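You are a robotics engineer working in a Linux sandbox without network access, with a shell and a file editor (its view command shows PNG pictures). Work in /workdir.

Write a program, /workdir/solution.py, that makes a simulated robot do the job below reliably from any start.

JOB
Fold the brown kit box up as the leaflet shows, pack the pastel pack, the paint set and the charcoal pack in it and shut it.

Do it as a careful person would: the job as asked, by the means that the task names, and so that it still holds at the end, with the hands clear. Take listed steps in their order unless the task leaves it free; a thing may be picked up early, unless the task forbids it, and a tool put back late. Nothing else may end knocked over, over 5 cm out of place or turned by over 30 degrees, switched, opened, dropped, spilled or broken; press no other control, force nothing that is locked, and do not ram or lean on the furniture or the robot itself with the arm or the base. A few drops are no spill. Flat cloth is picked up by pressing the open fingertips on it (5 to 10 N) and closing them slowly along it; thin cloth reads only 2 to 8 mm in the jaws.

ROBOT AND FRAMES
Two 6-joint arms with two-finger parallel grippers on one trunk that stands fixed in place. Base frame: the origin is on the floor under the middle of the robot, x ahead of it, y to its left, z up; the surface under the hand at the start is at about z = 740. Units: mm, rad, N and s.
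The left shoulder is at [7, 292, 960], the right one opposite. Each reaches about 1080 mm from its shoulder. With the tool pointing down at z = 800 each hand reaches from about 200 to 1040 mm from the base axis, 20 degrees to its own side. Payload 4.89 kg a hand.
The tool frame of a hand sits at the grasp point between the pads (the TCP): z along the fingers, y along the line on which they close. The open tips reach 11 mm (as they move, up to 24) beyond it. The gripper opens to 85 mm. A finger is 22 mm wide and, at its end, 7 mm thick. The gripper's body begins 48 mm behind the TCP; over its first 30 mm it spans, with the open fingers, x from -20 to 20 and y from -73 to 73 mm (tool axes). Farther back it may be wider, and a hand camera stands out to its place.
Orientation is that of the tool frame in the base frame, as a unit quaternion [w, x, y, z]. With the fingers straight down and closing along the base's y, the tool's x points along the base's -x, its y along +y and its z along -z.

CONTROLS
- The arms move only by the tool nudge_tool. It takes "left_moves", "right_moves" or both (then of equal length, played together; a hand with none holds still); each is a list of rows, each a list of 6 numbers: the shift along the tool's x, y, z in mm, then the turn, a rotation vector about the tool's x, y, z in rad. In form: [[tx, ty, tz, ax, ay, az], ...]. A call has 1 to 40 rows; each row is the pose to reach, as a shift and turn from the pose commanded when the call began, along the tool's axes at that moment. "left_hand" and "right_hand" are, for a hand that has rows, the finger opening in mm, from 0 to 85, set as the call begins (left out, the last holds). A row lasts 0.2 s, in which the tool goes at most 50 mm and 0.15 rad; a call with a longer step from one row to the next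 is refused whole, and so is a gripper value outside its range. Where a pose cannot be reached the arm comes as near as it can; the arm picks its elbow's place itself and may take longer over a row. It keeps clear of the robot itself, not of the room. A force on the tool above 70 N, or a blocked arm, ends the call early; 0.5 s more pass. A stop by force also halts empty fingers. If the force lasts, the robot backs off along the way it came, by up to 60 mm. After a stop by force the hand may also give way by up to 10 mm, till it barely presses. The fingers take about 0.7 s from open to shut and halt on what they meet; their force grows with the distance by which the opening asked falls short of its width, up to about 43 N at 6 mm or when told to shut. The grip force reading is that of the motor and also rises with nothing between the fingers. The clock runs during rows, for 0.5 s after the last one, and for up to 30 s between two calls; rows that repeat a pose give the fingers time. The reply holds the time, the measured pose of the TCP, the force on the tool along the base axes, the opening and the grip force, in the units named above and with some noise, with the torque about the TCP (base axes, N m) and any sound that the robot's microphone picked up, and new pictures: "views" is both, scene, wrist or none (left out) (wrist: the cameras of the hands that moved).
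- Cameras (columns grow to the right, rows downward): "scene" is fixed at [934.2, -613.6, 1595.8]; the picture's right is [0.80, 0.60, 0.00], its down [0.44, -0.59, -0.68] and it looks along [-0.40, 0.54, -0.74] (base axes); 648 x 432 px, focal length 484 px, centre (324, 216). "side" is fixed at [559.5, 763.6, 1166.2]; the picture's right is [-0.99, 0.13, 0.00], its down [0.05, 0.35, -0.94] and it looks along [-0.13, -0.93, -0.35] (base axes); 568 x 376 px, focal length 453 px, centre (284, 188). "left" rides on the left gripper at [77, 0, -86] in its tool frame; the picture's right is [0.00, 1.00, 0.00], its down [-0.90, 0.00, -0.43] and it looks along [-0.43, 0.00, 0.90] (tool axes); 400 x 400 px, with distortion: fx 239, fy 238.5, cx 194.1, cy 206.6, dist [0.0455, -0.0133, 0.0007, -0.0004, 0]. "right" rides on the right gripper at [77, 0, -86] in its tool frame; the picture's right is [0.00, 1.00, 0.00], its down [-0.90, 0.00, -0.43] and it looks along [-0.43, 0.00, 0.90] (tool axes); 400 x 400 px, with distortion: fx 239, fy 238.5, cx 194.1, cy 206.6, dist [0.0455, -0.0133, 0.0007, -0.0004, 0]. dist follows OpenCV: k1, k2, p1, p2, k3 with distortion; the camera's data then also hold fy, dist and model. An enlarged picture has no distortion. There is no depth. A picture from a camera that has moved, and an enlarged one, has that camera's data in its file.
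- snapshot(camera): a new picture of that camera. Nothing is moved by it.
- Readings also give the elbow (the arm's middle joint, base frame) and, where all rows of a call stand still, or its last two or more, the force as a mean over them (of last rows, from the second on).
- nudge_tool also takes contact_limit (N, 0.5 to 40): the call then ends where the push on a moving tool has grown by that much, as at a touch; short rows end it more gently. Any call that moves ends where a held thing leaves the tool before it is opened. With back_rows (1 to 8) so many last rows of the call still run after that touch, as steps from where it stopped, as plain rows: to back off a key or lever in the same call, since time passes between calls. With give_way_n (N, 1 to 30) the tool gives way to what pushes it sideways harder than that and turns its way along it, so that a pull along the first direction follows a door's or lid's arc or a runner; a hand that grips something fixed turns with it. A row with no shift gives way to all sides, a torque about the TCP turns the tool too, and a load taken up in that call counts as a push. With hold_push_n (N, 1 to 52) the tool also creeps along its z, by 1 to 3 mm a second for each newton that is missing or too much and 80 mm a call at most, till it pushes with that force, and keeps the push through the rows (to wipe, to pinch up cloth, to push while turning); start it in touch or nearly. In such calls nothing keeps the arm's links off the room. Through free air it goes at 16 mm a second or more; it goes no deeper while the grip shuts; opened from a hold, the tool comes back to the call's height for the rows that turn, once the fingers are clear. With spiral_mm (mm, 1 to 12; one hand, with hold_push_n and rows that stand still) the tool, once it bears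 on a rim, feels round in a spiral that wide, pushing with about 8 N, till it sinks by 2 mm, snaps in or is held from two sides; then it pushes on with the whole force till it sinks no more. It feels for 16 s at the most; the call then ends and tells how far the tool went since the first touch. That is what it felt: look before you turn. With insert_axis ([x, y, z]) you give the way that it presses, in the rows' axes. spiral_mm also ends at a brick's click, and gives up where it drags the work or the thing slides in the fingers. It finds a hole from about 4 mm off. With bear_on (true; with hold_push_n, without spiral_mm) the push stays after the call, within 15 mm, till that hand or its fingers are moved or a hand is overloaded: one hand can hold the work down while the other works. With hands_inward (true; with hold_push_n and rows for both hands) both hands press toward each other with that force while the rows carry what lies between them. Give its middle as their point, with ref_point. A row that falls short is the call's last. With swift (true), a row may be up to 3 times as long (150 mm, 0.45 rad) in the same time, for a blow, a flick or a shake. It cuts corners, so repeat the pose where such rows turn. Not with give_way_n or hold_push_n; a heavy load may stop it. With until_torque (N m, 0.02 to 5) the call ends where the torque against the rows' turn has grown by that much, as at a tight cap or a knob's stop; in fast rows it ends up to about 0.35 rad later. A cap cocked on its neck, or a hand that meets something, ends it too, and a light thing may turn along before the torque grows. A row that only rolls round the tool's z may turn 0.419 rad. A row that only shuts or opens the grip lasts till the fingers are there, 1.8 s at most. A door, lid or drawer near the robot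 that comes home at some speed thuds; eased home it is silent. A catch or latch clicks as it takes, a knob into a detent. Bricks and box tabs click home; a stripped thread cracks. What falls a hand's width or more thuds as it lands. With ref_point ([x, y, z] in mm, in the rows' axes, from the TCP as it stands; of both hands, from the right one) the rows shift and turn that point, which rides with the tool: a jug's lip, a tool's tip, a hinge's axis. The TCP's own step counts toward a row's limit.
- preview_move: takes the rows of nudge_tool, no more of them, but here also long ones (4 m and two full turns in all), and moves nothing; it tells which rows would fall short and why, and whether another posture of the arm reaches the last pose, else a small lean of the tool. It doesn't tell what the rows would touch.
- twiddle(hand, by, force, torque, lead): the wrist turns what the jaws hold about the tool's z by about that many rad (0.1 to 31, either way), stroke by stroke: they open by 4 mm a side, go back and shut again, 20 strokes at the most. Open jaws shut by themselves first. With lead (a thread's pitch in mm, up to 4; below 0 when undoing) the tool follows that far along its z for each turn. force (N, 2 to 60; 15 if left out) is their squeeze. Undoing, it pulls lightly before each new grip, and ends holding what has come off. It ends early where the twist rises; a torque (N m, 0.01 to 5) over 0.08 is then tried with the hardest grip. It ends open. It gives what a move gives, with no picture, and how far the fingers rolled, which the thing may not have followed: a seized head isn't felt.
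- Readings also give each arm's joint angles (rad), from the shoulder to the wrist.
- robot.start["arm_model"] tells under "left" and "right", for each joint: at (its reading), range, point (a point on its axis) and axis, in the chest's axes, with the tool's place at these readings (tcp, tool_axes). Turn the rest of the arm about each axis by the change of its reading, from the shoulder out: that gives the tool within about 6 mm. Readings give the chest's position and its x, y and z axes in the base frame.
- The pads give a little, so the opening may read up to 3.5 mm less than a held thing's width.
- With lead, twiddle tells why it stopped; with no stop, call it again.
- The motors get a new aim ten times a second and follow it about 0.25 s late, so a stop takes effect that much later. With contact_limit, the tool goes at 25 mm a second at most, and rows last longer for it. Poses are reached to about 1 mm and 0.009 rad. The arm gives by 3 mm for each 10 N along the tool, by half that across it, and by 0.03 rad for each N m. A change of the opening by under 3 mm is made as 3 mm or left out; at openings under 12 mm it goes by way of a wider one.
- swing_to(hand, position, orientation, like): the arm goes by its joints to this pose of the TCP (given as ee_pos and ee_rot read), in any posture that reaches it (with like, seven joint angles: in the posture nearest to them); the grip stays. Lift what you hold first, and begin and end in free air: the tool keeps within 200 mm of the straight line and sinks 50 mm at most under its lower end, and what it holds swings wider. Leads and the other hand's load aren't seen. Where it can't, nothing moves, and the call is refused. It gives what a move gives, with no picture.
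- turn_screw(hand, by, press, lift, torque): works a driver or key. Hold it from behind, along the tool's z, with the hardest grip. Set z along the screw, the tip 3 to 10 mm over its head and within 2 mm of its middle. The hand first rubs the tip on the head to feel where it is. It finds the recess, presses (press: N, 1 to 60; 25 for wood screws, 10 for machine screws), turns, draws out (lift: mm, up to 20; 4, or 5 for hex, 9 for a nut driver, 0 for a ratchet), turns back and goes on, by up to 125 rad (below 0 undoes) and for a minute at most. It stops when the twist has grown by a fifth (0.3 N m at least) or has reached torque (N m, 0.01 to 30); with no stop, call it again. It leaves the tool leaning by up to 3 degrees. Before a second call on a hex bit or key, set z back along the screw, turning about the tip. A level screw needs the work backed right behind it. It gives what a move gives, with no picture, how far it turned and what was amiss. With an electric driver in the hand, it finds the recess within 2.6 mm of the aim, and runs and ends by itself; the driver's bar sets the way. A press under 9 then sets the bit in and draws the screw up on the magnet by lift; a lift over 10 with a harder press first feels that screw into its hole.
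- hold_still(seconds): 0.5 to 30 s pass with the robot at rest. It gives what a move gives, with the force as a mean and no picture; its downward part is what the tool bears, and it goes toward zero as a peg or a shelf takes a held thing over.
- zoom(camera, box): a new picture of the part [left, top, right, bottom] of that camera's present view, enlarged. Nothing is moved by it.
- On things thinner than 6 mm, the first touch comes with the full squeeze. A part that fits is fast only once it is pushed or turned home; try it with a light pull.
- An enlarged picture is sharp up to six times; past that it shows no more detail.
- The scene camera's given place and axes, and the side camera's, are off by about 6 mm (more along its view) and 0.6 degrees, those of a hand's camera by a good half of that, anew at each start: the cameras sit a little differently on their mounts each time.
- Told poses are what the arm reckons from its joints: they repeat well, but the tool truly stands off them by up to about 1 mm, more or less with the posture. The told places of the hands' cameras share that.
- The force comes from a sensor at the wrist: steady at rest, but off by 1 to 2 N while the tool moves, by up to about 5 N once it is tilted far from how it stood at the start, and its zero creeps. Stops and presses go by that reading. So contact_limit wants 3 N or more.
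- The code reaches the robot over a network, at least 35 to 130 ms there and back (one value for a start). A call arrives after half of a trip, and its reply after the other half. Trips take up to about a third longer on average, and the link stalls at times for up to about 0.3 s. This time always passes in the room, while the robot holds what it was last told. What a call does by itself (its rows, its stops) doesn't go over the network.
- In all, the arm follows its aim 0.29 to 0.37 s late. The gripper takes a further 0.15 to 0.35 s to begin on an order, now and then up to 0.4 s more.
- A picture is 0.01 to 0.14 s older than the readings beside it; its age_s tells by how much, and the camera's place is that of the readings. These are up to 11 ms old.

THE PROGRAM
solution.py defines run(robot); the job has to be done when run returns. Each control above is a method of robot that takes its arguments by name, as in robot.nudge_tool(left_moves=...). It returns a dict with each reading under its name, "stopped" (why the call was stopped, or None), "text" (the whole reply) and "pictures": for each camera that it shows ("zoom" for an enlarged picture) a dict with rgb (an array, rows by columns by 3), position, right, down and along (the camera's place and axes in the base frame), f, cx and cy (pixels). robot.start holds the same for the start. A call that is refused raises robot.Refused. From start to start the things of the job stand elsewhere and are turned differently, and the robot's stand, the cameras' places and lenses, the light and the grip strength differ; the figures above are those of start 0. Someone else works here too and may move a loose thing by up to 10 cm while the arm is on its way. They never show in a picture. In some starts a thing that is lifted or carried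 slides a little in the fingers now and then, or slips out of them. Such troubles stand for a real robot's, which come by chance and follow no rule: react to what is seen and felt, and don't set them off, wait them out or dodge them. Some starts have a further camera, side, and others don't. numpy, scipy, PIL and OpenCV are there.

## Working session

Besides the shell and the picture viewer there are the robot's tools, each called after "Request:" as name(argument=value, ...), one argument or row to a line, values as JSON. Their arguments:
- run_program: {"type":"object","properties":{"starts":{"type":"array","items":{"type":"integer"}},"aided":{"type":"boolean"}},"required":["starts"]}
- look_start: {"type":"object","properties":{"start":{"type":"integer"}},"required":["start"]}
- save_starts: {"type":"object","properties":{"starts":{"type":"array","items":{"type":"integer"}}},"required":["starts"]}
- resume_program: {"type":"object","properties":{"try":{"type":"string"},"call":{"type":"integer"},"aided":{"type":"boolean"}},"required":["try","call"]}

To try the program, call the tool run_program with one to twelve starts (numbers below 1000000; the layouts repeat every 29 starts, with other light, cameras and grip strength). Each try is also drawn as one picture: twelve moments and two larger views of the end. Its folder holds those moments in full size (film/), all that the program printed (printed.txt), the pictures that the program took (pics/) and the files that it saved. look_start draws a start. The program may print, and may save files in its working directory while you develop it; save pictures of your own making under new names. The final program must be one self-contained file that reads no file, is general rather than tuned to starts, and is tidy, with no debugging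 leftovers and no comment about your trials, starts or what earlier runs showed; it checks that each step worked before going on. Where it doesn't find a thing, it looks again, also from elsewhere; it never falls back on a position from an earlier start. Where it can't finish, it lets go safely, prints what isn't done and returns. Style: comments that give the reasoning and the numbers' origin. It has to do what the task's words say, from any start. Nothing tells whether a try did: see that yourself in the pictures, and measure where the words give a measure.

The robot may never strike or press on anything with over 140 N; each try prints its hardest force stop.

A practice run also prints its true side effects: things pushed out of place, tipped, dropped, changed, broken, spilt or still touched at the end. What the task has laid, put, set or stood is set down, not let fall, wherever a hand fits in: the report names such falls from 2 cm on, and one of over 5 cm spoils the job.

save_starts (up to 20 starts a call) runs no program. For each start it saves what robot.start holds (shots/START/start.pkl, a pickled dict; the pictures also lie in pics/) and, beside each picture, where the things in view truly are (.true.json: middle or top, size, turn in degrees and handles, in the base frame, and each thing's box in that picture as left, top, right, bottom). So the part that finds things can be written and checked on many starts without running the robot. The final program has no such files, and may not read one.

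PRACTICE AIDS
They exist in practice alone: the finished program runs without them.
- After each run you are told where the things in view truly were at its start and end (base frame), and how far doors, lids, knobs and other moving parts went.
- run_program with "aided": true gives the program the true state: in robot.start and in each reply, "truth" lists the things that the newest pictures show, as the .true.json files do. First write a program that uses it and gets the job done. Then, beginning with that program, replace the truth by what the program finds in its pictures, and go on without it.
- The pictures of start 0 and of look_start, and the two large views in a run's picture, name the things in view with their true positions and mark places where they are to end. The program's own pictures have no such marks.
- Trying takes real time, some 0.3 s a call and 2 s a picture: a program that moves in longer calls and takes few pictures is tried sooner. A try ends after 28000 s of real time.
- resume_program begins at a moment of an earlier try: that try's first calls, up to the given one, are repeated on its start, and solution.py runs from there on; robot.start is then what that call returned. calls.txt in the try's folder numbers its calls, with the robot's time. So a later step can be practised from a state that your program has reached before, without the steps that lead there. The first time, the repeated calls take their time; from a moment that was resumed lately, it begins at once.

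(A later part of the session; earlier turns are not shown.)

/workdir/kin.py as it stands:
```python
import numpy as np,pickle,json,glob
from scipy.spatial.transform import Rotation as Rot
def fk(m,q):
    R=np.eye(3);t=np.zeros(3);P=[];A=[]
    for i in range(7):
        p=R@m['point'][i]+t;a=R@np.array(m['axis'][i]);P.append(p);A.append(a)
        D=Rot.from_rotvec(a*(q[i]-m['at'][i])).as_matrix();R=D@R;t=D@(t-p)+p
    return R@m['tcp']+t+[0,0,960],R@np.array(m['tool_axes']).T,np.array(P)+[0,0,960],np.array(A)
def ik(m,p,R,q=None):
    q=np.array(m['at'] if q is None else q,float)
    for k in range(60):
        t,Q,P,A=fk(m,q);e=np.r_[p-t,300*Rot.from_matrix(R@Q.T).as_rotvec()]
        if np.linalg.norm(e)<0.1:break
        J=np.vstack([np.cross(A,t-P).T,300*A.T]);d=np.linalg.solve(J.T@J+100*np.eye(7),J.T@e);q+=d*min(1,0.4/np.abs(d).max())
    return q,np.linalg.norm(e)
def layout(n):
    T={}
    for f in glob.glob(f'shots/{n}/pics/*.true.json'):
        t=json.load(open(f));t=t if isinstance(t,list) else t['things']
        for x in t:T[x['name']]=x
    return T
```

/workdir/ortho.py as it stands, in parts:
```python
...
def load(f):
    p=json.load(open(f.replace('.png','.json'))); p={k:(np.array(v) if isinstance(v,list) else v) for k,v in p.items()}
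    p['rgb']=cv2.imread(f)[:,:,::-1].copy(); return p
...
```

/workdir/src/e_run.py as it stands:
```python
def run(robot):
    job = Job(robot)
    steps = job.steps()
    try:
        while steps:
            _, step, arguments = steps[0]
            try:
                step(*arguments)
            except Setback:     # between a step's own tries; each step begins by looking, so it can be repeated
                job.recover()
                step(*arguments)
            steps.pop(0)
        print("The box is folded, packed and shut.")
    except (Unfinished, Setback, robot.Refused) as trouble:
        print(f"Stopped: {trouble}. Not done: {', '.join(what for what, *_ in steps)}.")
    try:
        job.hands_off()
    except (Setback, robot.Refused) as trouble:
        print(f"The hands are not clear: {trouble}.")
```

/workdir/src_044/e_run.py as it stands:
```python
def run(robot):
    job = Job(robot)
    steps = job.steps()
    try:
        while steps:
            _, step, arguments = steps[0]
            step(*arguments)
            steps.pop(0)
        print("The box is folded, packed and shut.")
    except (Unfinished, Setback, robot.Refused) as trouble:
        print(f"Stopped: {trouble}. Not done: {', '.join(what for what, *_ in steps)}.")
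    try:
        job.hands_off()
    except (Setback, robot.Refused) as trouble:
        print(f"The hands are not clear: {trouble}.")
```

```bash
cd /workdir && sed -n 470,905p src/d_job.py
```

```text
        self.achieve("locking the front wall", look, lambda: box["front"] > 80, act, hold, tries=12)
        box.state.update(LOCKED)

    def roll_in(self, hand):
        """One finger stands the front wall up, the other rolls the inner wall down behind it."""
        box, arm, s = self.box, self.arms[hand], SIGN[hand]

        def jaws(u, z, gap, lean):
            """The outer finger's tip at (u, z), the wrist leaning toward the robot."""
            return self.pose((u, 45 * s, z), 90 * s, (-lean, s * aside * lean / 25), y=-s * gap / 2, gap=gap)

        def behind_wall(a, off=0.0, up=0.0):
            """The outer finger 7 mm over the corner of the wall at angle a."""
            u, _, z = [FRONT_U, 0, CARD / 2] + 55 * rising(180 - a) - (2 + off) * rising(25) + (up - 7) * rising(115)
            return jaws(u, z, 76, 25)

        start, face = min(box["front"], 75), FRONT_U - 1.8
        ways, asides = [], (5, -4, -12)         # near its own shoulder the wrist has to lean away from it
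        for aside in asides:
            ways.append([behind_wall(start, 9, 45), behind_wall(start, 9), jaws(face, 20, 6, 0)])
        aside = asides[self.travel(hand, ways, gap=76)]
        arm.feel([behind_wall(start, 9)])
        arm.feel([behind_wall(a) for a in np.linspace(start, 81, 8)], 4, 10)
        # The wall must not pass upright, or it would push the ears under the inner wall. So the
        # outer finger stays in place: the hand shifts first and closes after, step by step.
        for gap in (64, 54, 44, 36):
            arm.move([jaws(face - 2.5, 46, gap, 25)], 4)
            arm.grip(gap)
        arm.feel([jaws(face, 44, 36, 12), jaws(face, 42, 36, 0)], 4, 14, spin=0.04)
        # The inner finger keeps to a circle of about 34 mm around the wall's top.
        for gap, z in ((30, 34), (24, 27), (18, 23), (12, 21), (6, 20)):
            arm.feel([jaws(face, z, gap, 0)], 3, 15)
            arm.grip(gap)
        self.click_tabs(OTHER[hand])
        arm.grip(20)
        box.state.update(LOCKED)
        self.arms[OTHER[hand]].lift(self.height)
        arm.lift(self.height)
        self.park(OTHER[hand])

    def click_tabs(self, hand):
        """Press on the wall's top, over a tab, till both click (at about 30 N; the robot stops at 70)."""
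        arm, s = self.arms[hand], SIGN[hand]

        def over(z):
            return self.pose((FRONT_U + 2.2, 45 * s, z), 90 * s, (0, 10 * s))

        self.travel(hand, [[over(75), over(45)]], gap=0, height=90)
        arm.feel([over(66)])
        for z in range(58, 36, -2):
            arm.move([over(z)] * 2)
            if "click" in arm.reply["text"] or arm.force[2] > 50:
                break

    # ---- the lid

    def pinch_front(self, hand):
        """Take hold of the locked front wall, which is 6.3 mm thick."""
        arm, s = self.arms[hand], SIGN[hand]
        place, rot = self.pose((FRONT_U + 2.4, 35 * s, 24), 90 * s, (0, 25 * s))
        self.park(OTHER[hand])
        self.travel(hand, [[(place - 50 * rot[:, 2], rot), (place, rot)]], gap=30)
        arm.feel([(place, rot)])
        arm.grip(2)
        if not 4 < arm.gap < 9:
            raise Setback("the front wall is not between the fingers")

    def let_go(self, hand, gap):
        arm = self.arms[hand]
        arm.grip(gap)
        place, rot = arm.aim
        arm.move([(place - 50 * rot[:, 2], rot)], 15)

    def draw_back(self):
        """Draw the box 40 mm into the room that the front wall left, to make way for a hand at the flap."""
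        box, hand = self.box, self.front_hand
        goal = box.to_base((-40, 0, 0))

        def to_go():
            return float(np.clip(-box.to_own(goal)[0], 0, 40))

        def act():
            shift = -to_go() * heading(box["yaw"])
            self.make_room(list(box.outlines() + shift))
            self.pinch_front(hand)
            place, rot = self.arms[hand].aim
            self.arms[hand].feel([(place + shift, rot)], 5, 8)
            box.state.update(x=box["x"] + shift[0], y=box["y"] + shift[1])
            self.let_go(hand, 30)

        self.park(OTHER[hand])
        self.achieve("drawing the box back", self.look_at(hand, (40, 50 * SIGN[hand], 25)), lambda: to_go() < 10, act)

    def crease_lid(self):
        """Flap and wings are creased while the lid still lies on the table, which backs it."""
        hand = OTHER[self.front_hand]
        s = SIGN[hand]
        # The flap has to stay well short of square: its springing out is what holds the lid shut.
        self.set_panel(hand, "flap", (FLAP_U, 0), FLAP_LEN, (50, 85), 115, 2, self.look_at(hand, (200, 50 * s, 15), "flap"),
                       (OTHER[hand], (142, 0), [(0, -35 * s)]), facing=180, radius=34)
        # Wings short of square would land on the side walls; past 103 degrees, on the packs.
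        for hand in (hand, OTHER[hand]):
            s, wing = SIGN[hand], f"{hand} wing"
            self.set_panel(hand, wing, (185, WING_V * s), WING_LEN, (92, 101), 165, 6,
                           self.look_at(hand, (170, 65 * s, 20), wing, free=("flap",)),
                           (OTHER[hand], (180, -35 * s), [(0, -22 * s)]), radius=34)

    def lid_corner(self, back, lid, v):
        """The flap's crease, with the back wall and the lid at these angles."""
        return [BACK_U, v, CARD / 2] + WALL * rising(back) + LID_LEN * rising(back + lid)

    def look_at_lid(self):
        views = []
        for hand, s in SIGN.items():
            self.park(OTHER[hand])
            views.append(self.look(hand, (50, 40 * s, 50), 370, 28))
        self.park("right")
        # The flap rests at about 50 degrees, unless it is tucked in.
        coarse = [{"back": b, "lid": a, "flap": 86 if b + a > 170 else 52}
                  for b in range(0, 95, 6) for a in range(0, 97, 6) if a < b + 25]
        self.read_box(views, [coarse], ("back", "lid", "flap"), 5.0)

    def raise_lid(self):
        """Pull the lid up by its flap till the back wall is upright; it settles at about 40 degrees."""
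        hand = OTHER[self.front_hand]
        box, arm, s = self.box, self.arms[hand], SIGN[hand]

        def by_flap(back, lid):
            lean = np.clip(back + lid - 30, 0, 35)
            return self.pose(self.lid_corner(back, lid, 35 * s) + 22 * rising(90 + lean), 90 * s, (-lean, 0))

        def swing(low, high):
            # With the lid 20 degrees ahead, pulling on it turns the back wall and does not just stretch the two.
            return [by_flap(b, np.interp(b, [0, 15], [8, 20])) for b in np.linspace(low, high, 16)]

        def act():
            self.pinch_front(OTHER[hand])
            place, rot = by_flap(box["back"], box["lid"])
            self.travel(hand, [[(place - 50 * rot[:, 2], rot), (place, rot), by_flap(88, 20)]], gap=70)
            arm.feel([(place, rot)])
            arm.grip(0)
            if not 0.8 < arm.gap < 4:
                raise Setback("the flap is not between the fingers")
            self.height = 245.0         # lid and flap upright stand 221
            arm.move(swing(box["back"], 88), 8)
            arm.wait(15)
            arm.move(swing(88, 35), 10)
            self.let_go(hand, 60)
            self.let_go(OTHER[hand], 30)
            box.state.update(back=39.0, lid=11.0)
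            self.hands_off()

        self.hands_off()
        self.achieve("raising the lid", self.look_at_lid, lambda: box["back"] > 25, act)

    def shut(self):
        box = self.box
        self.achieve("shutting the lid", self.look_at_lid,
                     lambda: box["back"] > 80 and box["back"] + box["lid"] > 174, self.tuck_lid)

    def tuck_lid(self):
        """One hand holds the box by pressing on its front wall; the other brings the lid over and guides the flap in."""
        box, hand = self.box, self.front_hand
        arm, s = self.arms[hand], SIGN[hand]
        v, aside = 15 * s, 12 * s
        hinge = np.array([BACK_U, v, WALL + CARD / 2])

        def behind_lid(back, lid, off=0.0, below=20.0):
            point = self.lid_corner(back, lid, v) - below * rising(max(back + lid, 90)) + [CARD / 2 + off, 0, 0]
            return self.pose(point, 180, (0, aside), FINGER)

        def on_flap(angle, radius, lean):
            return self.pose(hinge + radius * rising(angle), 180, (lean, aside), -FINGER)

        def on_lid(z):
            return self.pose((-44, v, z), 180, (0, aside / 2), -FINGER)

        # The fingertip covers the outer 4 mm of the wall's top, and leaves the inner 2 mm to the flap.
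        self.hold(OTHER[hand], (FRONT_U + 3.2 - FINGER, -68 * s), [(-6, -a * s) for a in (25, 15)], 20, RIM, 180)
        path = [(box["back"], box["lid"])]
        path += [(b, a) for b, a in ((63, 14), (77, 16), (86, 22), (90, 28)) if b + a > sum(path[0]) + 5]
        self.travel(hand, [[behind_lid(*path[0], 35, -50), behind_lid(*path[0], 35), on_flap(178, 117, -10)]], gap=0)
        arm.feel([behind_lid(*path[0], 35)], 8)
        arm.feel([behind_lid(*p) for p in path], 8, 10)

        # Over the corner onto the flap, which is then bent inward while it is drawn down. The last
        # radius keeps the finger, and the flap's tip with it, 7 mm inside the front wall.
        arm.feel([behind_lid(*path[-1], 0, -4)], 6, 12)
        arm.feel([on_flap(*p) for p in ((125, 141, 22), (140, 134, 5), (152, 124, -5), (162, 118, -10),
                                        (170, 117, -10), (178, 117.5, -10))], 6, 14)
        place, rot = arm.aim
        away = heading(box["yaw"] + 180)
        arm.move([(place + 15 * away + 3 * UP, rot), (place + 20 * away + 70 * UP, rot), on_lid(125)], 12)
        arm.move([on_lid(RIM - 5)], 3, touch=18)
        arm.wait(20)
        arm.move([on_lid(100)], 5)
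        box.state.update(back=88.0, lid=92.0, flap=86.0)
        self.hands_off()

    # ---- the packs

    def make_room(self, outlines):
        """Put aside each pack that lies on the card or within these outlines."""
        def in_the_way(pack):
            return min(clearance(pack.outlines()[0], o) for o in outlines + list(self.box.outlines())) < 4

        if any(map(in_the_way, self.packs)):
            self.hands_off()
            for pack in filter(in_the_way, self.packs):
                self.put_aside(self.pick_up(pack), pack)
            raise Setback("a pack had to be moved aside")

    def drag(self, hand, start, end, height):
        """Lower a fingertip at start, to this height or onto a pack, and draw it along to end."""
        arm = self.arms[hand]

        def tip(point, z):
            return self.pose((*point[:2], z), 90 * SIGN[hand])

        self.park(OTHER[hand])
        self.travel(hand, [[tip(start, RIM + 12), tip(start, height), tip(end, height)]], gap=0)
        if arm.move([tip(start, height)], 4, touch=3):
            # The rubber grips a pack twice as well as the table does, so a light push takes it along.
            arm.move([tip(end, self.tip(hand)[2])], 2, hold_push_n=6)
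            arm.aim = arm.pose
        else:
            arm.move([tip(end, height)], 4, touch=5)
        arm.lift(RIM + 15)

    def shift(self, pack, goal):
        """Slide a pack that lies flat to a point of the box frame."""
        self.drag(self.hand_for(pack), self.place_of(pack), goal, pack.height - 4)
        pack.state.update(zip("xy", self.box.to_base((*goal[:2], 0))))

    def lay_flat(self, pack):
        """A pack that fell on a side wall may lean on it or stand on edge: tip it over, away from the wall.

        The finger stays above the packs that lie flat.
        """
        hand = self.fallen.pop(pack)
        s = SIGN[hand]
        if abs(self.place_of(pack)[1]) < SIDE_V + 100:
            for away in (s, -s):
                start = SIDE_V * s + (FINGER + 4) * away
                self.drag(hand, (2, start), (2, start + 55 * away), 0.8 * pack.width)

    def choose_grasp(self, pack):
        """The jaws' opening, and their place along the pack. One that is hemmed in is drawn clear first."""
        packs = [other.outlines()[0] for other in self.packs if other is not pack]
        lid = [outline for outline in self.box.outlines() if outline[:, 2].max() > TABLE + 70]

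        def room(opening, along, shift=0):
            # A finger is 13 mm thick near its tip and 26 at the walls' height; above that comes the body.
            middle = pack.to_base((along, 0, 0)) + shift
            return min(clearance(patch(middle, pack["yaw"], *size), obstacle) for size, obstacles in (
                ((22, opening + 26), packs), ((26, opening + 52), self.walls()), ((40, 146), lid)) for obstacle in obstacles)

        # A hard shadow beside a dark pack can shift its fit by 9 mm, so the jaws open wide if they can.
        wanted = 8 * self.snags[pack]
        choice = max(((pack.width + slack, along) for slack in (28, 18, 10) for along in (0, 12, -12, 24, -24)),
                     key=lambda choice: min(room(*choice), wanted + 3))
        if room(*choice) < wanted:
            self.snags[pack] = 0
            shift = max((30 * heading(a) for a in range(0, 360, 30)), key=lambda shift: room(*choice, shift))
            self.shift(pack, self.box.to_own(pack.to_base((0, 0, 0)) + shift))
            raise Setback(f"the {pack.name} had to be drawn clear")
        return choice

    def pick_up(self, pack):
        """Grip a pack across its width, by its upper 10 mm, and lift it over the walls' height."""
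        box, hand = self.box, self.find_pack(pack)
        arm, closed = self.arms[hand], pack.width - 2.5
        opening, along = self.choose_grasp(pack)

        def grasp(flip, up=0.0):
            point = box.to_own(pack.to_base((along, 0, pack.height + CARD / 2 - 10 + up)))
            return self.pose(point, pack["yaw"] + flip - box["yaw"], gap=closed)

        lid = box.to_base((150, 0, 0))      # the camera stands out 100 mm: keep it away from the lid
        flips = sorted((0, 180), key=lambda f: heading(pack["yaw"] + f) @ (lid - pack.to_base((0, 0, 0))))
        flip = flips[self.travel(hand, [[grasp(f, 70), grasp(f)] for f in flips], opening, 125)]
        before = pack.to_base((40, 0, 0))
        self.spot_pack(pack, [self.picture(hand)])
        if np.linalg.norm(pack.to_base((40, 0, 0)) - before) > 12:
            raise Setback(f"the {pack.name} has been moved")
        if arm.move([grasp(flip, 25), grasp(flip)], 5, touch=4):
            self.snags[pack] += 1
            raise Setback(f"the hand met something beside the {pack.name}")
        arm.grip(closed)        # 2.5 mm under its width gives 10 to 20 N, enough for 100 g
        if not closed + 0.7 < arm.gap < pack.width + 3:
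            arm.grip(opening)
            raise Setback(f"the {pack.name} is not between the fingers")
        self.carrying = hand, pack
        self.fallen.pop(pack, None)
        self.grasp_offset = along * (1 if flip == 0 else -1)
        arm.lift(85)
        return hand

    def check_grip(self, hand, pack):
        """Make sure that the pack is still held, and see from its near end whether it has slid."""
        arm = self.arms[hand]
        place, rot = arm.pose
        middle = place + rot @ [-self.grasp_offset, 0, tip_length(arm.gap) - 10]
        pack.state.update(x=middle[0], y=middle[1], yaw=facing_and_lean(rot)[0])
        if arm.gap < pack.width - 1.8:
            self.carrying, self.fallen[pack] = None, hand
            raise Setback(f"the {pack.name} slipped out of the fingers")
        held, views = copy.deepcopy(pack), [self.picture(hand)]
        held.level = middle[2] - TABLE
        refine(held, views, POSE, spans=(24, 8, 3))
        if agreement(held, views, 6.0) > 0.35:
            self.grasp_offset = float((place - held.to_base((0, 0, 0))) @ rot[:, 0])

    def over(self, pack, u, v, z, facing=180):
        """The carrying hand's pose that has the pack's middle at (u, v) and its underside at z."""
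        return self.pose((u, v, z + pack.height - 10), facing, x=-self.grasp_offset, gap=pack.width - 2.5)

    def set_down(self, hand, pack, u, v, z, facing=180):
        """Lower the pack till it touches or is at z, and let it go."""
        arm = self.arms[hand]
        arm.move([self.over(pack, u, v, z, facing)], 2, touch=3)
        arm.move([arm.pose] * 3, gap=pack.width + 3)
        self.carrying = None
        place = self.box.to_base((u, v, 0))
        pack.state.update(x=place[0], y=place[1], yaw=self.box["yaw"] + facing)
        arm.lift(85)

    def is_bare(self, pack, u, v):
        """Whether the first pictures show nothing but table, or this pack, around a point of the box frame."""
        grid = self.box.to_base([[(u + a, v + b, 0) for a in np.linspace(-60, 60, 9)] for b in np.linspace(-40, 40, 7)])
        bare = np.max([view.read(view.table + view.likeness[pack.name], view.pixels(grid)) for view in self.overviews], axis=0)
        return bare.mean() > 0.95

    def put_aside(self, hand, pack):
        """Lay the pack on the nearest piece of bare table that no folding needs."""
        box, arm = self.box, self.arms[hand]
        here = box.to_own(arm.pose[0])

        def is_free(u, v):
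            outline = patch(box.to_base((u, v, 0)), box["yaw"], pack.length + 20, pack.width + 20)
            return self.is_bare(pack, u, v) and all(clearance(outline, other.outlines()[0]) > 25
                                                    for other in self.packs if other is not pack)

        # A finger folding a side or a wing reaches out to v = 172, and the leaflet stands behind the blank.
        spots = [(u, v * SIGN[hand]) for u in range(-160, 241, 20) for v in range(215, 376, 20)]
        spots = [spot for spot in spots if 310 < box.to_base((*spot, 0))[0] < 570]
        spots.sort(key=lambda spot: (not is_free(*spot), np.linalg.norm(here[:2] - spot)))
        ways = [(u, v, f) for u, v in spots[:4] + spots[4:44:4] for f in (180, 0)]
        u, v, facing = ways[self.travel(hand, [[self.over(pack, *w[:2], z, w[2]) for z in (30, 0)] for w in ways], height=85)]
        self.check_grip(hand, pack)
        arm.feel([self.over(pack, u, v, 6, facing)])
        self.set_down(hand, pack, u, v, -4, facing)

    def carry_in(self, pack, v):
        """Put a pack in the box, lengthwise from front to back, its middle at v.

        The hand does not fit any lower than with the pack 8 mm over the floor: the fingers flare
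        out 38 mm above their tips, against the side walls, and the last gap is too narrow for them.
        """
        hand, z = self.pick_up(pack), CARD + 8
        box, arm, s = self.box, self.arms[hand], SIGN[hand]
        u0, v0, _ = box.to_own(arm.pose[0])
        # Round the front of the lid, not over it: a low carry makes for a short fall.
        if abs(v0) > SIDE_V:
            if u0 > 20 and abs(v0) < 190:
                arm.move([(box.to_base((u0, 190 * s, arm.aim[0][2] - TABLE)), arm.aim[1])], 20)
            self.travel(hand, [[self.over(pack, 2, 190 * s, 76)]], height=85)
        self.travel(hand, [[self.over(pack, 2, 0.85 * v, h) for h in (70, z)]], height=85)
        self.check_grip(hand, pack)
        arm.feel([self.over(pack, 2, 0.85 * v, 24)], 4, 4)
        arm.move([self.over(pack, 2, v, 22)], 3)
        self.set_down(hand, pack, 2, v, z)

    def is_packed(self, pack):
        """In the box, and clear of where the flap (u = -57) and the wings (v = 77) come down."""
        u, v, _ = self.box.to_own(pack.outlines()[0]).T
        return pack not in self.fallen and u.min() > -56 and u.max() < 62 and np.abs(v).max() < 75

    def stow(self, pack, slot):
        """Get a pack into its slot of the box's floor, and see it there."""
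        box, slack = self.box, 12

        def goal():
            # A pack that lies askew has to keep farther from the side wall.
            most = 71 - np.ptp(box.to_own(pack.outlines()[0])[:, 1]) / 2
            return 2, np.clip(slot, -most, most)

        def done():
            return self.is_packed(pack) and abs(self.place_of(pack)[1] - goal()[1]) < slack

        def look():
            hand = self.hand_for(pack)
            self.park(OTHER[hand])
            views = [self.look(hand, (0, 0, 20), 340, 6)]
            self.read_box(views, free=("back", "lid"))
            if pack not in self.fallen and not self.spot_pack(pack, views) and self.is_inside(pack):
                self.find_pack(pack)

        def act():
            nonlocal slack
            if pack in self.fallen:
                self.lay_flat(pack)
            elif self.is_inside(pack) and abs(wrap(pack["yaw"] - box["yaw"], 180)) < 25:
                self.shift(pack, goal())
                slack += 15     # another pack may be in its way, and there is room for two layers
            else:
                self.carry_in(pack, slot)

        self.achieve(f"packing the {pack.name}", look, done, act, tries=12)

    def pack_all(self):
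        """Side by side: 132 mm of packs in the 170 mm floor."""
        pastel, paint, charcoal = self.packs
        slots = {pastel: 69 - pastel.width / 2, paint: -69 + paint.width / 2}
        for pack, slot in slots.items():
            self.stow(pack, slot)
        inner = [self.box.to_own(pack.outlines()[0])[:, 1] for pack in slots]
        self.stow(charcoal, (inner[0].min() + inner[1].max()) / 2)
        for pack, slot in slots.items():        # a later pack may have pushed an earlier one
            if not self.is_packed(pack):
                self.stow(pack, slot)

    def steps(self):
        """The job in order, as (what it does, function, arguments)."""
        return ([("finding the blank and the packs", self.survey, ())]
                + [(f"raising the {hand} side", self.raise_side, (hand,)) for hand in HANDS]
                + [(f"turning in the {hand} ears", self.turn_ears, (hand,)) for hand in reversed(HANDS)]
                + [("locking the front wall", self.close_front, ()),
                   ("making room for the lid", self.draw_back, ()),
                   ("folding the flap and the wings", self.crease_lid, ()),
                   ("raising the lid", self.raise_lid, ()),
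                   ("packing", self.pack_all, ()),
                   ("shutting the lid", self.shut, ())])
```

```bash
cd /workdir && ls runs | tail -40; ls runs/047_start49; grep -rl "passed its limit" runs/*/log.txt 2>/dev/null; grep -h "passed its limit" runs/0[34]*/log.txt | cut -c1-330
```

```text
026_start2
027_start2
028_start2
029_start2
030_start2
031_start2
032_start2
033_start2
034_start2
035_start2
036_start25
037_start25
038_start2
039_start2
040_start2
041_start2
042_start2
043_start0
043_start12
043_start18
043_start25
044_start30
044_start37
044_start39
044_start40
044_start42
044_start44
044_start49
044_start57
045_start30
046_start30
047_start32
047_start35
047_start36
047_start38
047_start43
047_start46
047_start49
047_start52
047_start55
calls.txt
ck_0.pkl
ck_1.pkl
ck_10.pkl
ck_2.pkl
ck_3.pkl
ck_4.pkl
ck_5.pkl
ck_6.pkl
ck_7.pkl
ck_8.pkl
ck_9.pkl
film
film.png
log.txt
look_0049.pkl
look_0065.pkl
look_0075.pkl
look_0090.pkl
look_0093.pkl
look_0103.pkl
look_0106.pkl
look_0116.pkl
look_0132.pkl
look_0142.pkl
look_0145.pkl
look_0155.pkl
look_0171.pkl
look_0192.pkl
look_0199.pkl
look_0217.pkl
look_0231.pkl
look_0283.pkl
look_0289.pkl
look_0300.pkl
look_0307.pkl
look_0322.pkl
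look_0332.pkl
look_0347.pkl
look_0357.pkl
look_0373.pkl
look_0388.pkl
look_0420.pkl
look_0423.pkl
look_0447.pkl
look_0452.pkl
look_0476.pkl
look_0479.pkl
look_0505.pkl
look_0515.pkl
look_0545.pkl
pics
printed.txt
solution.py
survey.pkl
runs/038_start2/log.txt
runs/039_start2/log.txt
runs/047_start49/log.txt
  #192 t406 r fold:846<act:982<close_front:985 tip[-186.    -0.7    0.9] F[-0.8 -0.7  0.8] g0.0 STOP stopped in row 6 (right hand): the force on the tool passed its limit at 70 N (the readings are from after the stop); the commanded pose is now the me 
  #220 t455 r fold:846<act:982<close_front:985 tip[-183.4    0.1    0.2] F[ 1.  -0.9  0.7] g0.0 STOP stopped in row 7 (right hand): the force on the tool passed its limit at 74 N (the readings are from after the stop); the commanded pose is now the me 
  #190 t404 r experiment:1470<<module>:75<_run_code:88 tip[-184.1  -19.9    0.7] F[-0.3 -1.  -0.2] g0.0 STOP stopped in row 6 (right hand): the force on the tool passed its limit at 74 N (the readings are from after the stop); the commanded pose is now the me 
  #193 t408 r experiment:1470<<module>:75<_run_code:88 tip[-183.8  -19.9    0.4] F[-0.7 -0.9  0.7] g0.0 STOP stopped in row 5 (right hand): the force on the tool passed its limit at 70 N (the readings are from after the stop); the commanded pose is now the me 
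  #176 t356 l fold:902<act:1040<close_front:1043 tip[-187.7    0.4    1.3] F[-0.5 -0.7 -0.4] g0.0 STOP in row 5 (left hand): the force on the tool passed its limit at 70 N (the readings  
```

```bash
cd /workdir && for r in runs/047_*; do echo == $r; grep -c "^  #" $r/log.txt; grep "^SETB" $r/log.txt | cut -c1-200; tail -1 $r/log.txt | cut -c1-200; done; cat mk.py; cat src/z_dev.py
```

```text
== runs/047_start32
392
SETBACK #408 t809 the pastel pack slipped out of the fingers
LOOK #626 t1167 end box(404,-19,31) dpos [3.9 2.4] dyaw 0.2 fron=90/90 top=88/84 inne=92/96 back=103/88 lid=76/92 flap=86/86 lside=90/89 lfear=90/90 lbear=86/90 lwing=95/96 rside=90/89 rfear=90/90 rbe
== runs/047_start35
368
LOOK #578 t1086 end box(384,77,-5) dpos [0.  1.1] dyaw -0.1 fron=90/90 top=88/86 inne=92/95 back=87/88 lid=92/92 flap=86/86 lside=90/89 lfear=90/90 lbear=87/90 lwing=97/97 rside=90/89 rfear=90/90 rbea
== runs/047_start36
340
LOOK #519 t1022 end box(387,-72,8) dpos [-1.  -0.1] dyaw 0.2 fron=90/90 top=88/84 inne=92/96 back=98/88 lid=81/92 flap=86/86 lside=90/89 lfear=90/90 lbear=87/90 lwing=97/97 rside=90/89 rfear=90/90 rbe
== runs/047_start38
340
LOOK #521 t1050 end box(349,49,-10) dpos [-1.6 -0.6] dyaw 0.4 fron=90/90 top=88/85 inne=92/95 back=87/88 lid=93/92 flap=86/86 lside=90/89 lfear=90/90 lbear=87/90 lwing=98/96 rside=90/89 rfear=90/90 rb
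== runs/047_start43
383
SETBACK #70 t101 a pack had to be moved aside
LOOK #591 t1143 end box(399,-31,15) dpos [4.3 0.9] dyaw 0.2 fron=90/90 top=88/88 inne=92/93 back=102/88 lid=77/92 flap=86/86 lside=90/89 lfear=90/90 lbear=87/90 lwing=97/97 rside=90/89 rfear=90/90 rbe
== runs/047_start46
408
SETBACK #477 t928 the paint set slipped out of the fingers
LOOK #676 t1268 end box(346,-62,15) dpos [-1.2  0.9] dyaw -0.0 fron=90/90 top=88/87 inne=92/94 back=97/88 lid=81/92 flap=86/86 lside=90/89 lfear=90/90 lbear=87/90 lwing=96/96 rside=90/89 rfear=90/90 r
== runs/047_start49
357
SETBACK #176 t356 the left arm was stopped
LOOK #546 t1060 end box(342,55,-25) dpos [-0.2  0.6] dyaw -0.0 fron=90/90 top=88/87 inne=92/94 back=86/88 lid=92/92 flap=86/86 lside=90/89 lfear=90/90 lbear=86/90 lwing=98/96 rside=90/89 rfear=90/90 r
== runs/047_start52
377
SETBACK #74 t111 the charcoal pack slipped out of the fingers
LOOK #582 t1149 end box(422,-52,-33) dpos [-1.5  1.2] dyaw -0.4 fron=90/90 top=88/87 inne=92/93 back=87/88 lid=92/92 flap=86/86 lside=90/89 lfear=90/90 lbear=86/90 lwing=98/96 rside=90/89 rfear=90/90 
== runs/047_start55
349
LOOK #536 t1051 end box(436,19,-16) dpos [-0.4 -0.7] dyaw 0.5 fron=90/90 top=88/85 inne=92/96 back=86/88 lid=92/92 flap=86/86 lside=90/89 lfear=90/90 lbear=85/90 lwing=98/96 rside=90/89 rfear=90/90 rb
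# python3 mk.py final | dev [last] | res RUN STEP [last]
import sys,glob,base64,pickle
a=sys.argv[1:]
s=''.join(open(f'src/{n}.py').read() for n in('a_head','b_vision','c_arm','d_job'))
if a[0]=='final': s+=open('src/e_run.py').read()
else:
    res='';last=99
    if a[0]=='res':
        d=glob.glob(f'runs/{a[1]}*')[0]; raw=open(f'{d}/ck_{a[2]}.pkl','rb').read(); res=base64.b64encode(raw).decode(); print(d,'call',pickle.loads(raw)['n'])
        if len(a)>3: last=int(a[3])
    elif len(a)>1: last=int(a[1])
    import os; s+=f'FINE={bool(os.environ.get("FINE"))}\nRESUME={res!r}\nLAST={last}\n'+open('src/z_dev.py').read()
import os
if os.environ.get('X'): s+=open(os.environ['X']).read()
open('solution.py','w').write(s); compile(s,'solution.py','exec')
import pickle, base64, traceback, time as _time, sys
np.set_printoptions(precision=1, suppress=True, linewidth=200)
class Spy:
    def __init__(s, robot, n0=0):
        s.r = robot; s.start = robot.start; s.Refused = robot.Refused; s.n = n0; s.f = open('log.txt', 'w'); s.T = {}; s.t = 0; s.job = None; s.last = robot.start
        s.note(robot.start)
    def log(s, *a): print(*a, file=s.f, flush=True)
    def note(s, o):
        T = o.get('truth')
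        if T:
            for t in (T['things'] if isinstance(T, dict) else T): s.T[t['name']] = t
    def __getattr__(s, name):
        fn = getattr(s.r, name)
        def call(**kw):
            s.n += 1
            fr = sys._getframe(1); who = []
            while fr and len(who) < 4:
                if fr.f_code.co_name not in ('<lambda>', 'call', 'run', 'achieve', 'w'): who.append(fr.f_code.co_name + (':%d' % fr.f_lineno if len(who) else ''))
                fr = fr.f_back
            try: o = fn(**kw)
            except s.Refused as e:
                s.log(f'#{s.n} REFUSED', name, e, who); raise
            s.note(o); s.t = o.get('time', s.t)
            h = 'left' if 'left_moves' in kw or kw.get('hand') == 'left' else 'right'
            if name == 'preview_move':
                if 'fall short' in o['text']: s.log(f'#{s.n} preview {h}', '<'.join(who[1:]), o['text'][:260].replace('\n', ' '))
            elif name in ('nudge_tool', 'hold_still', 'swing_to'):
                s.last = o
                p = np.array(o[h + '_ee_pos']); heard = o['text'][o['text'].find('heard'):][:40].split('\n')[0] if 'heard' in o['text'] else ''
                try:
                    w, x, y, z = o[h + '_ee_rot']; R = Rotation.from_quat([x, y, z, w]).as_matrix(); g = o[h + '_finger_gap']
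                    p = s.job.box.to_own(p + R[:, 2] * tip_length(g)); Y = turn(UP, s.job.box['yaw'])
                except Exception: Y = np.eye(3)
                s.log(f"  #{s.n} t{s.t:.0f} {h[0]} {'<'.join(who[1:])} tip{p} F{(np.array(o[h + '_wrist_force']) @ Y)} g{o[h + '_finger_gap']:.1f}", ('STOP ' + o['stopped'][8:90]) if o['stopped'] else '', heard, s.changes())
            return o
        return call
    def changes(s):
        out = []; old = s.__dict__.setdefault('old', {})
        for k, t in s.T.items():
            v = np.array([t['now']]) if 'now' in t else np.r_[t.get('centre', [0, 0, 0]), t.get('yaw', 0), t.get('tilt', 0) or 0]
            if k not in old or np.abs(v - old[k]).max() > 0.9:
                if k in old: out.append(k.replace('brown kit box ', '').replace('brown kit ', '') + '=' + ','.join(f'{x:.0f}' for x in v))
                old[k] = v
        return '| ' + ' '.join(out) if out else ''
    def compare(s, tag):
        j = s.job; b = j.box; out = []
        t = s.T.get('brown kit box')
        if t: out.append(f"dpos {np.array([b['x'], b['y']]) - t['centre'][:2]} dyaw {wrap(b['yaw'] - t['yaw'] - 90):.1f}" + (f" tilt {t['tilt']}" if t.get('tilt') else ''))
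        names = {'front': 'front wall', 'top': 'wall top', 'inner': 'inner wall', 'back': 'back wall', 'flap': 'lid flap', 'left wing': 'left lid wing', 'right wing': 'right lid wing'}
        for k in list(b.panels)[1:]:
            t = s.T.get('brown kit box ' + names.get(k, k)); now = t['now'] if t else None
            if abs(b[k]) > 1 or (now is not None and abs(now) > 1.5):
                out.append(''.join(w[0] if w in ('left', 'right') or (w in ('front', 'back') and ' ' in k) else w[:4] for w in k.split()) + f"={b[k]:.0f}" + (f"/{now:.0f}" if now is not None else ''))
        for p in j.packs:
            t = s.T.get(p.name)
            if t:
                d = np.array([p['x'], p['y']]) - t['centre'][:2]; a = wrap(p['yaw'] - t['yaw'], 180)
                if np.abs(d).max() > 1.5 or abs(a) > 2 or t.get('tilt') or tag.startswith('survey'): out.append(f"{p.name[:5]} d{d} {a:.0f}" + (f" tilt {t['tilt']}" if t.get('tilt') else ''))
        s.log(f'LOOK #{s.n} t{s.t:.0f} {tag} box({b["x"]:.0f},{b["y"]:.0f},{b["yaw"]:.0f})', *out)

def state_of(j):
    return dict(box=dict(j.box.state), packs=[dict(p.state) for p in j.packs], aims={h: a.aim for h, a in j.arms.items()},
                plain={k: v for k, v in j.__dict__.items() if k not in ('robot', 'arms', 'box', 'packs', 'loose', 'overviews', 'carrying', 'fallen', 'snags')})
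def restore(j, S):
    j.box.state.update(S['box']); j.__dict__.update(S['plain'])
    for p, st in zip(j.packs, S['packs']): p.state.update(st)
    for h, a in j.arms.items(): a.aim = S['aims'][h]
    j.overviews = []

def run(robot):
    S = pickle.loads(base64.b64decode(RESUME)) if RESUME else None
    spy = Spy(robot, S['n'] if S else 0); job = spy.job = Job(spy)
    if S: restore(job, S)
    def wrapm(name):
        fn = getattr(Job, name)
        def w(self, *a, **k):
            pre = dict(self.box.state); t0 = _time.process_time(); ok = 'FAIL'
            try:
                r = fn(self, *a, **k); ok = ''; return r
            finally:
                ag = ''
                if name == 'read_box':
                    ag = f'ag {agreement(self.box, a[0]):.2f}'
                    pickle.dump(dict(pre=pre, post=dict(self.box.state), views=[(v.camera, v.data, v.white) for v in a[0]], args=a[1:], kw=k, mounts=self.mounts, T=dict(spy.T), packs=[dict(p.state) for p in self.packs]), open(f'look_{spy.n:04d}.pkl', 'wb'))
                if name == 'check_grip': ag = f'offset {self.grasp_offset:.1f}'
                if name == 'survey':
                    ag = str({h: m for h, m in self.mounts.items()})
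                    pickle.dump(dict(post=dict(self.box.state), views=[(v.camera, v.data, v.white) for v in self.overviews], mounts=self.mounts, T=dict(spy.T), packs=[dict(p.state) for p in self.packs]), open(f'survey.pkl', 'wb'))
                spy.compare(f'{name} {ok} {ag} cpu{_time.process_time() - t0:.1f}')
        setattr(Job, name, w)
    for name in ('read_box', 'survey', 'find_pack', 'check_grip'): wrapm(name)
    if FINE:
        whole = Arm.move
        def fine(self, poses, *a, **k):
            if sys._getframe(1).f_code.co_name in ('travel', 'grip', 'hold', 'unwind'): return whole(self, poses, *a, **k)
            return any(whole(self, [p], *a, **k) for p in poses)
        Arm.move = fine
    init = Setback.__init__
    def loud(self, *a): init(self, *a); spy.log(f'SETBACK #{spy.n} t{spy.t:.0f}', *a)
    Setback.__init__ = loud
    steps = list(enumerate(job.steps()))[S['step'] if S else 0:]
    if 'experiment' in globals(): steps = [(0, ('experiment', experiment, (job, spy)))]
    try:
        for i, (what, step, arguments) in steps:
            if i > LAST: break
            spy.log(f'STEP {i} #{spy.n} t{spy.t:.0f} {what}')
            pickle.dump({**state_of(job), 'n': spy.n, 'step': i}, open(f'ck_{i}.pkl', 'wb'))
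            step(*arguments)
        print('done', spy.n, spy.t); spy.log('DONE', spy.n, spy.t)
    except Exception as e:
        print('FAILED', what, repr(e)); spy.log('FAILED', what, traceback.format_exc())
    try:
        if LAST > 20: job.hands_off()
        o = spy.snapshot(camera='scene'); spy.compare('end')
    except Exception as e: spy.log('END FAILED', traceback.format_exc())
```

```bash
cd /workdir && python3 mk.py final && awk 'length>120{print FILENAME":"FNR": "length}' src/[a-e]*.py; python3 -m pyflakes solution.py; python3 -m pylint --version 2>&1 | head -1; wc solution.py; cat mock.py | head -60
```

```text
src/b_vision.py:34: 127
src/b_vision.py:175: 121
src/d_job.py:29: 127
src/d_job.py:39: 121
src/d_job.py:307: 125
src/d_job.py:569: 124
src/d_job.py:632: 121
src/d_job.py:726: 125
src/d_job.py:801: 127
src/d_job.py:819: 126
python3.13: No module named pylint
 1496  9666 75184 solution.py
import sys,re,collections,pickle
exec(''.join(open(f'src/{n}.py').read() for n in('a_head','b_vision','c_arm','d_job')))
from arms import M,caps
from kin import fk,layout
np.set_printoptions(precision=1,suppress=True,linewidth=200)
def ikc(m,p,R,q):
    q=q.copy()
    for k in range(25):
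        t,Q,P,A=fk(m,q);e=np.r_[p-t,300*Rotation.from_matrix(R@Q.T).as_rotvec()]
        if np.linalg.norm(e)<1:break
        J=np.vstack([np.cross(A,t-P).T,300*A.T]);d=np.linalg.solve(J.T@J+100*np.eye(7),J.T@e);q+=d*min(1,0.3/np.abs(d).max())
    return q,np.linalg.norm(e)
LIN=np.linspace(0,1,14)[:,None]
def pts(c,skip=()):
    P=[];r=[];n=[]
    for k,(a,b,rad) in c.items():
        if k not in skip: P.append(a+(b-a)*LIN); r+=[rad]*14; n+=[k]*14
    return np.vstack(P),np.array(r),n
GR=('kn','kn2','fing','cam','box')
class Mock:
    class Refused(Exception): pass
    def __init__(s,n,T=None):
        S=pickle.load(open(f'shots/{n}/start.pkl','rb')); s.start=S; s.T=T or layout(n)
        s.q={h:np.array(S[h+'_joint angles'],float) for h in HANDS}; s.P={h:Arm(s,h).pose for h in HANDS}; s.g={h:85. for h in HANDS}; s.F={h:np.zeros(3) for h in HANDS}
        s.worst={}; s.step=''; s.fails=[]
    def reply(s,stop=None):
        o={'stopped':stop,'text':'click','pictures':{}}
        for h in HANDS:
            x,y,z,w=Rotation.from_matrix(s.P[h][1]).as_quat(); o.update({h+'_ee_pos':s.P[h][0],h+'_ee_rot':[w,x,y,z],h+'_wrist_force':s.F[h],h+'_finger_gap':s.g[h],h+'_joint angles':s.q[h]})
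        return o
    def margins(s,h,q,g):
        c=caps(h,q,g); P,r,n=pts(c); m={'elbow':(2.77-q[3])*300,'roll':np.degrees(3.054-abs(q[6]))}
        k=np.array([x not in('upper','fore') for x in n])
        m['body']=(np.hypot(np.maximum(P[:,0]-150,0),np.maximum(P[:,2]-820,0))-r)[k].min()-8
        o=OTHER[h]; Q,r2,n2=pts(caps(o,s.q[o],s.g[o])); D=cdist(P,Q)-r[:,None]-r2
        gg=np.outer([x in GR for x in n],[x in GR for x in n2])
        m['arm']=D[~gg].min()-GUARD; m['grip']=D[gg].min()
        L=s.T.get('leaflet')
        if L:
            a=heading(L['yaw']+90); l=(P-L['centre']); d=l@a+96.5; w=np.abs(l@heading(L['yaw']))-210; z=P[:,2]-740
            t=np.clip((d*134+z*265)/297**2,0,1); m['leaf']=(np.sqrt((d-134*t)**2+(z-265*t)**2+np.maximum(w,0)**2)-r).min()
        return m
    def run_rows(s,h,rows,g):
        p0,R0=s.P[h]; q=s.q[h]; prev=(p0,R0); worst={}
        for row in rows:
            p,R=p0+R0@row[:3],R0@Rotation.from_rotvec(row[3:]).as_matrix(); tw=turn_between(prev[1],R)
            n=int(max(np.linalg.norm(p-prev[0])/60,np.linalg.norm(tw)/0.4))+1
            if np.linalg.norm(p-prev[0])<12 and np.linalg.norm(tw)<0.1 and row is not rows[-1]: continue
            for k in range(1,n+1):
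                q,e=ikc(M[h],prev[0]+(p-prev[0])*k/n,prev[1]@Rotation.from_rotvec(tw*k/n).as_matrix(),q)
                m=s.margins(h,q,g); m['ik']=3-e if e>3 else 99
                for a,b in m.items(): worst[a]=min(worst.get(a,1e9),b)
            prev=(p,R)
        return q,prev,worst
    def who(s):
        fr=sys._getframe(2); w=[]
        while fr: w.append(fr.f_code.co_name); fr=fr.f_back
        return [x for x in w if x not in('<lambda>','move','feel','achieve','act','travel','can_follow','unwind','grip','lift','<module>','one','main')]
    def preview_move(s,**kw):
        (k,rows),=kw.items(); h=k.split('_')[0]; _,_,w=s.run_rows(h,rows,s.g[h])
python3.13: No module named pyflakes
```

View /workdir/runs/047_start32/film.png

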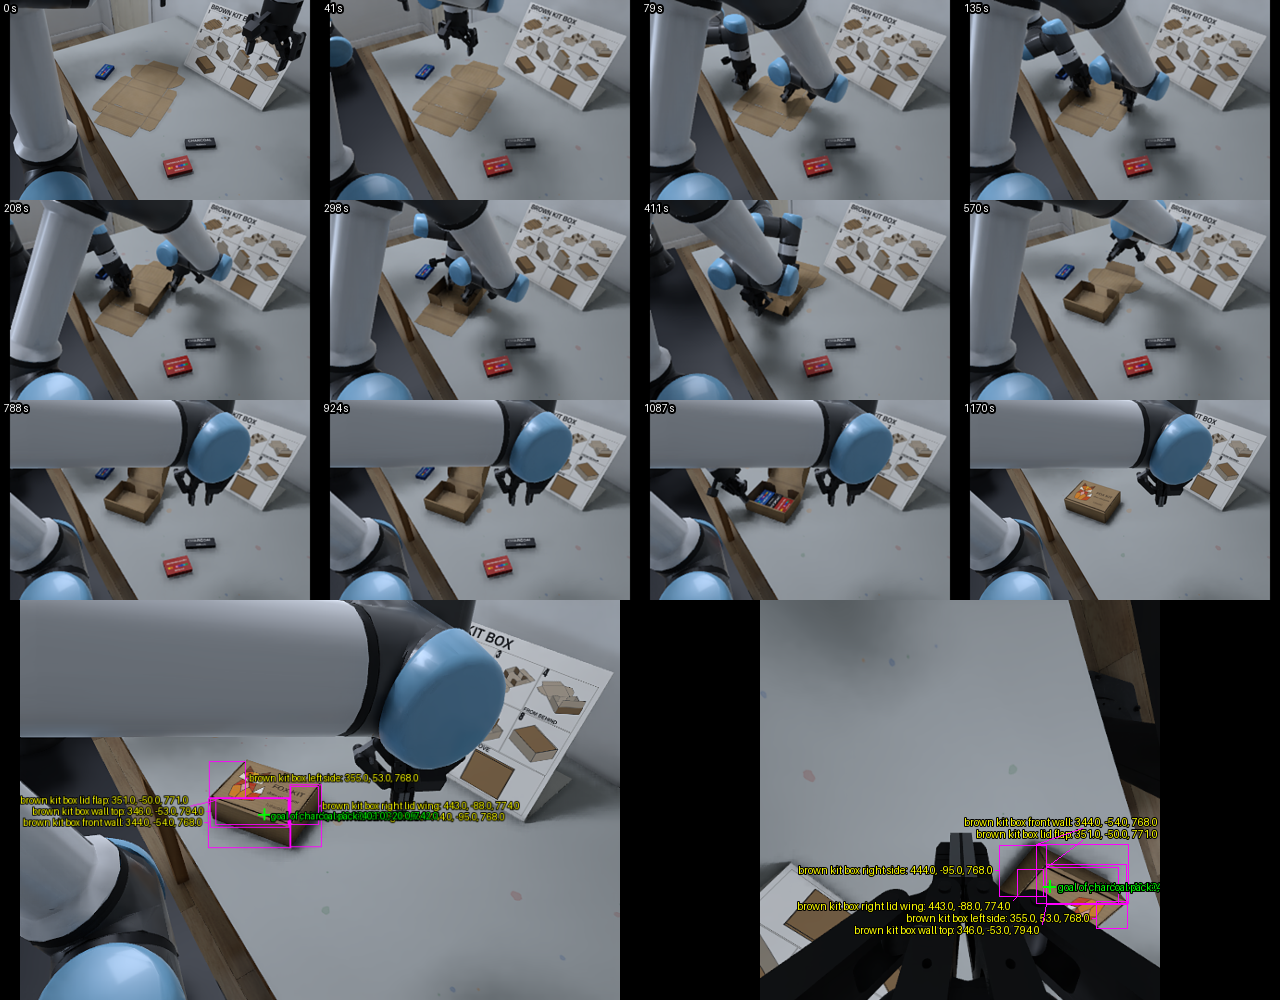

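```bash
cd /workdir && ls shots/0 shots/0/pics 2>/dev/null; python3 - <<'E'
import json,glob
f=sorted(glob.glob('shots/0/**/*scene*.true.json',recursive=True))[0]
d=json.load(open(f)); 
T=d['things'] if isinstance(d,dict) else d
if isinstance(d,dict): print({k:v for k,v in d.items() if k!='things'})
for t in T: print(json.dumps(t)[:330])
E
ls v pics | head -60
```

```text
shots/0:
pics
start.pkl

shots/0/pics:
000_left.json
000_left.png
000_left.true.json
000_right.json
000_right.png
000_right.true.json
000_scene.json
000_scene.png
000_scene.true.json
000_side.json
000_side.png
000_side.true.json
{'time_s': 0.0}
{"name": "brown kit box", "centre": [464.0, -84.0, 741.0], "size": [172.0, 129.0, 2.0], "yaw": -125.0, "tilt": 0, "foot_top_z": [740.0, 742.0], "box": [256, 213, 345, 274]}
{"name": "pastel pack", "centre": [421.0, 171.0, 749.0], "size": [95.0, 48.0, 18.0], "yaw": 122.0, "tilt": 0, "foot_top_z": [740.0, 758.0], "box": [338, 155, 358, 186]}
{"name": "brown kit box inside", "top": [465.0, -85.0, 742.0], "size": [146.0, 96.0], "yaw": -125.0}
{"name": "paint set", "centre": [419.0, -313.0, 748.0], "size": [80.0, 52.0, 17.0], "yaw": -111.0, "tilt": 0, "foot_top_z": [740.0, 757.0], "box": [197, 279, 236, 319]}
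{"name": "charcoal pack", "centre": [553.0, -327.0, 749.0], "size": [100.0, 32.0, 16.0], "yaw": 66.0, "tilt": 2, "foot_top_z": [740.0, 759.0], "box": [228, 319, 284, 359]}
{"name": "brown kit box left side", "centre": [528.0, 8.0, 741.0], "moves": "turns", "axis": [0.82, -0.57, 0.0], "pivot": [513.0, -14.0, 741.0], "now": 0.0, "shut_open": [90.0, 0.0], "box": [327, 208, 367, 252]}
{"name": "brown kit box left front ear", "centre": [452.0, 60.0, 741.0], "handles": [[428.0, 64.0, 741.0]], "moves": "turns", "axis": [0.57, 0.82, 0.0], "pivot": [477.0, 44.0, 741.0], "now": -0.0, "shut_open": [90.0, 0.0], "box": [320, 192, 347, 213]}
{"name": "brown kit box left back ear", "centre": [602.0, -44.0, 741.0], "handles": [[614.0, -65.0, 741.0]], "moves": "turns", "axis": [-0.57, -0.82, 0.0], "pivot": [579.0, -27.0, 741.0], "now": 0.0, "shut_open": [90.0, 0.0], "box": [346, 246, 373, 272]}
{"name": "brown kit box front wall", "centre": [389.0, -32.0, 741.0], "moves": "turns", "axis": [0.57, 0.82, 0.0], "pivot": [410.0, -47.0, 741.0], "now": -0.0, "shut_open": [90.0, 0.0], "box": [250, 197, 326, 230]}
{"name": "brown kit box back wall", "centre": [539.0, -136.0, 741.0], "moves": "turns", "axis": [-0.57, -0.82, 0.0], "pivot": [517.0, -121.0, 741.0], "now": -0.0, "shut_open": [90.0, 0.0], "box": [270, 253, 354, 293]}
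{"name": "brown kit box left lid wing", "centre": [672.0, -104.0, 741.0], "handles": [[693.0, -96.0, 741.0]], "moves": "turns", "axis": [0.82, -0.57, 0.0], "pivot": [658.0, -118.0, 741.0], "now": 0.0, "shut_open": [90.0, 0.0], "box": [353, 273, 391, 317]}
{"name": "brown kit box wall top", "centre": [365.0, -16.0, 741.0], "moves": "turns", "axis": [0.57, 0.82, 0.0], "pivot": [367.0, -17.0, 741.0], "now": 0.0, "shut_open": [90.0, 0.0], "box": [251, 196, 318, 214]}
{"name": "brown kit box inner wall", "centre": [341.0, 0.0, 741.0], "handles": [[326.0, 11.0, 741.0]], "moves": "turns", "axis": [0.57, 0.82, 0.0], "pivot": [363.0, -15.0, 741.0], "now": 0.0, "shut_open": [90.0, 0.0], "box": [248, 183, 317, 212]}
{"name": "brown kit box right lid wing", "centre": [555.0, -272.0, 741.0], "handles": [[555.0, -294.0, 741.0]], "moves": "turns", "axis": [-0.82, 0.57, 0.0], "pivot": [564.0, -254.0, 741.0], "now": -0.1, "shut_open": [90.0, 0.0], "box": [262, 295, 293, 342]}
{"name": "brown kit box lid", "centre": [610.0, -186.0, 741.0], "moves": "turns", "axis": [-0.57, -0.82, 0.0], "pivot": [560.0, -151.0, 741.0], "now": 0.0, "shut_open": [90.0, 0.0], "box": [278, 272, 374, 344]}
{"name": "brown kit box lid flap", "centre": [679.0, -234.0, 741.0], "handles": [[692.0, -242.0, 741.0]], "moves": "turns", "axis": [-0.57, -0.82, 0.0], "pivot": [661.0, -221.0, 741.0], "now": 0.0, "shut_open": [90.0, 0.0], "box": [296, 320, 375, 363]}
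pics:

v:
1.txt
2.txt
a.png
b.png
blank_raw.png
pe_a.pkl
pe_b.pkl
```

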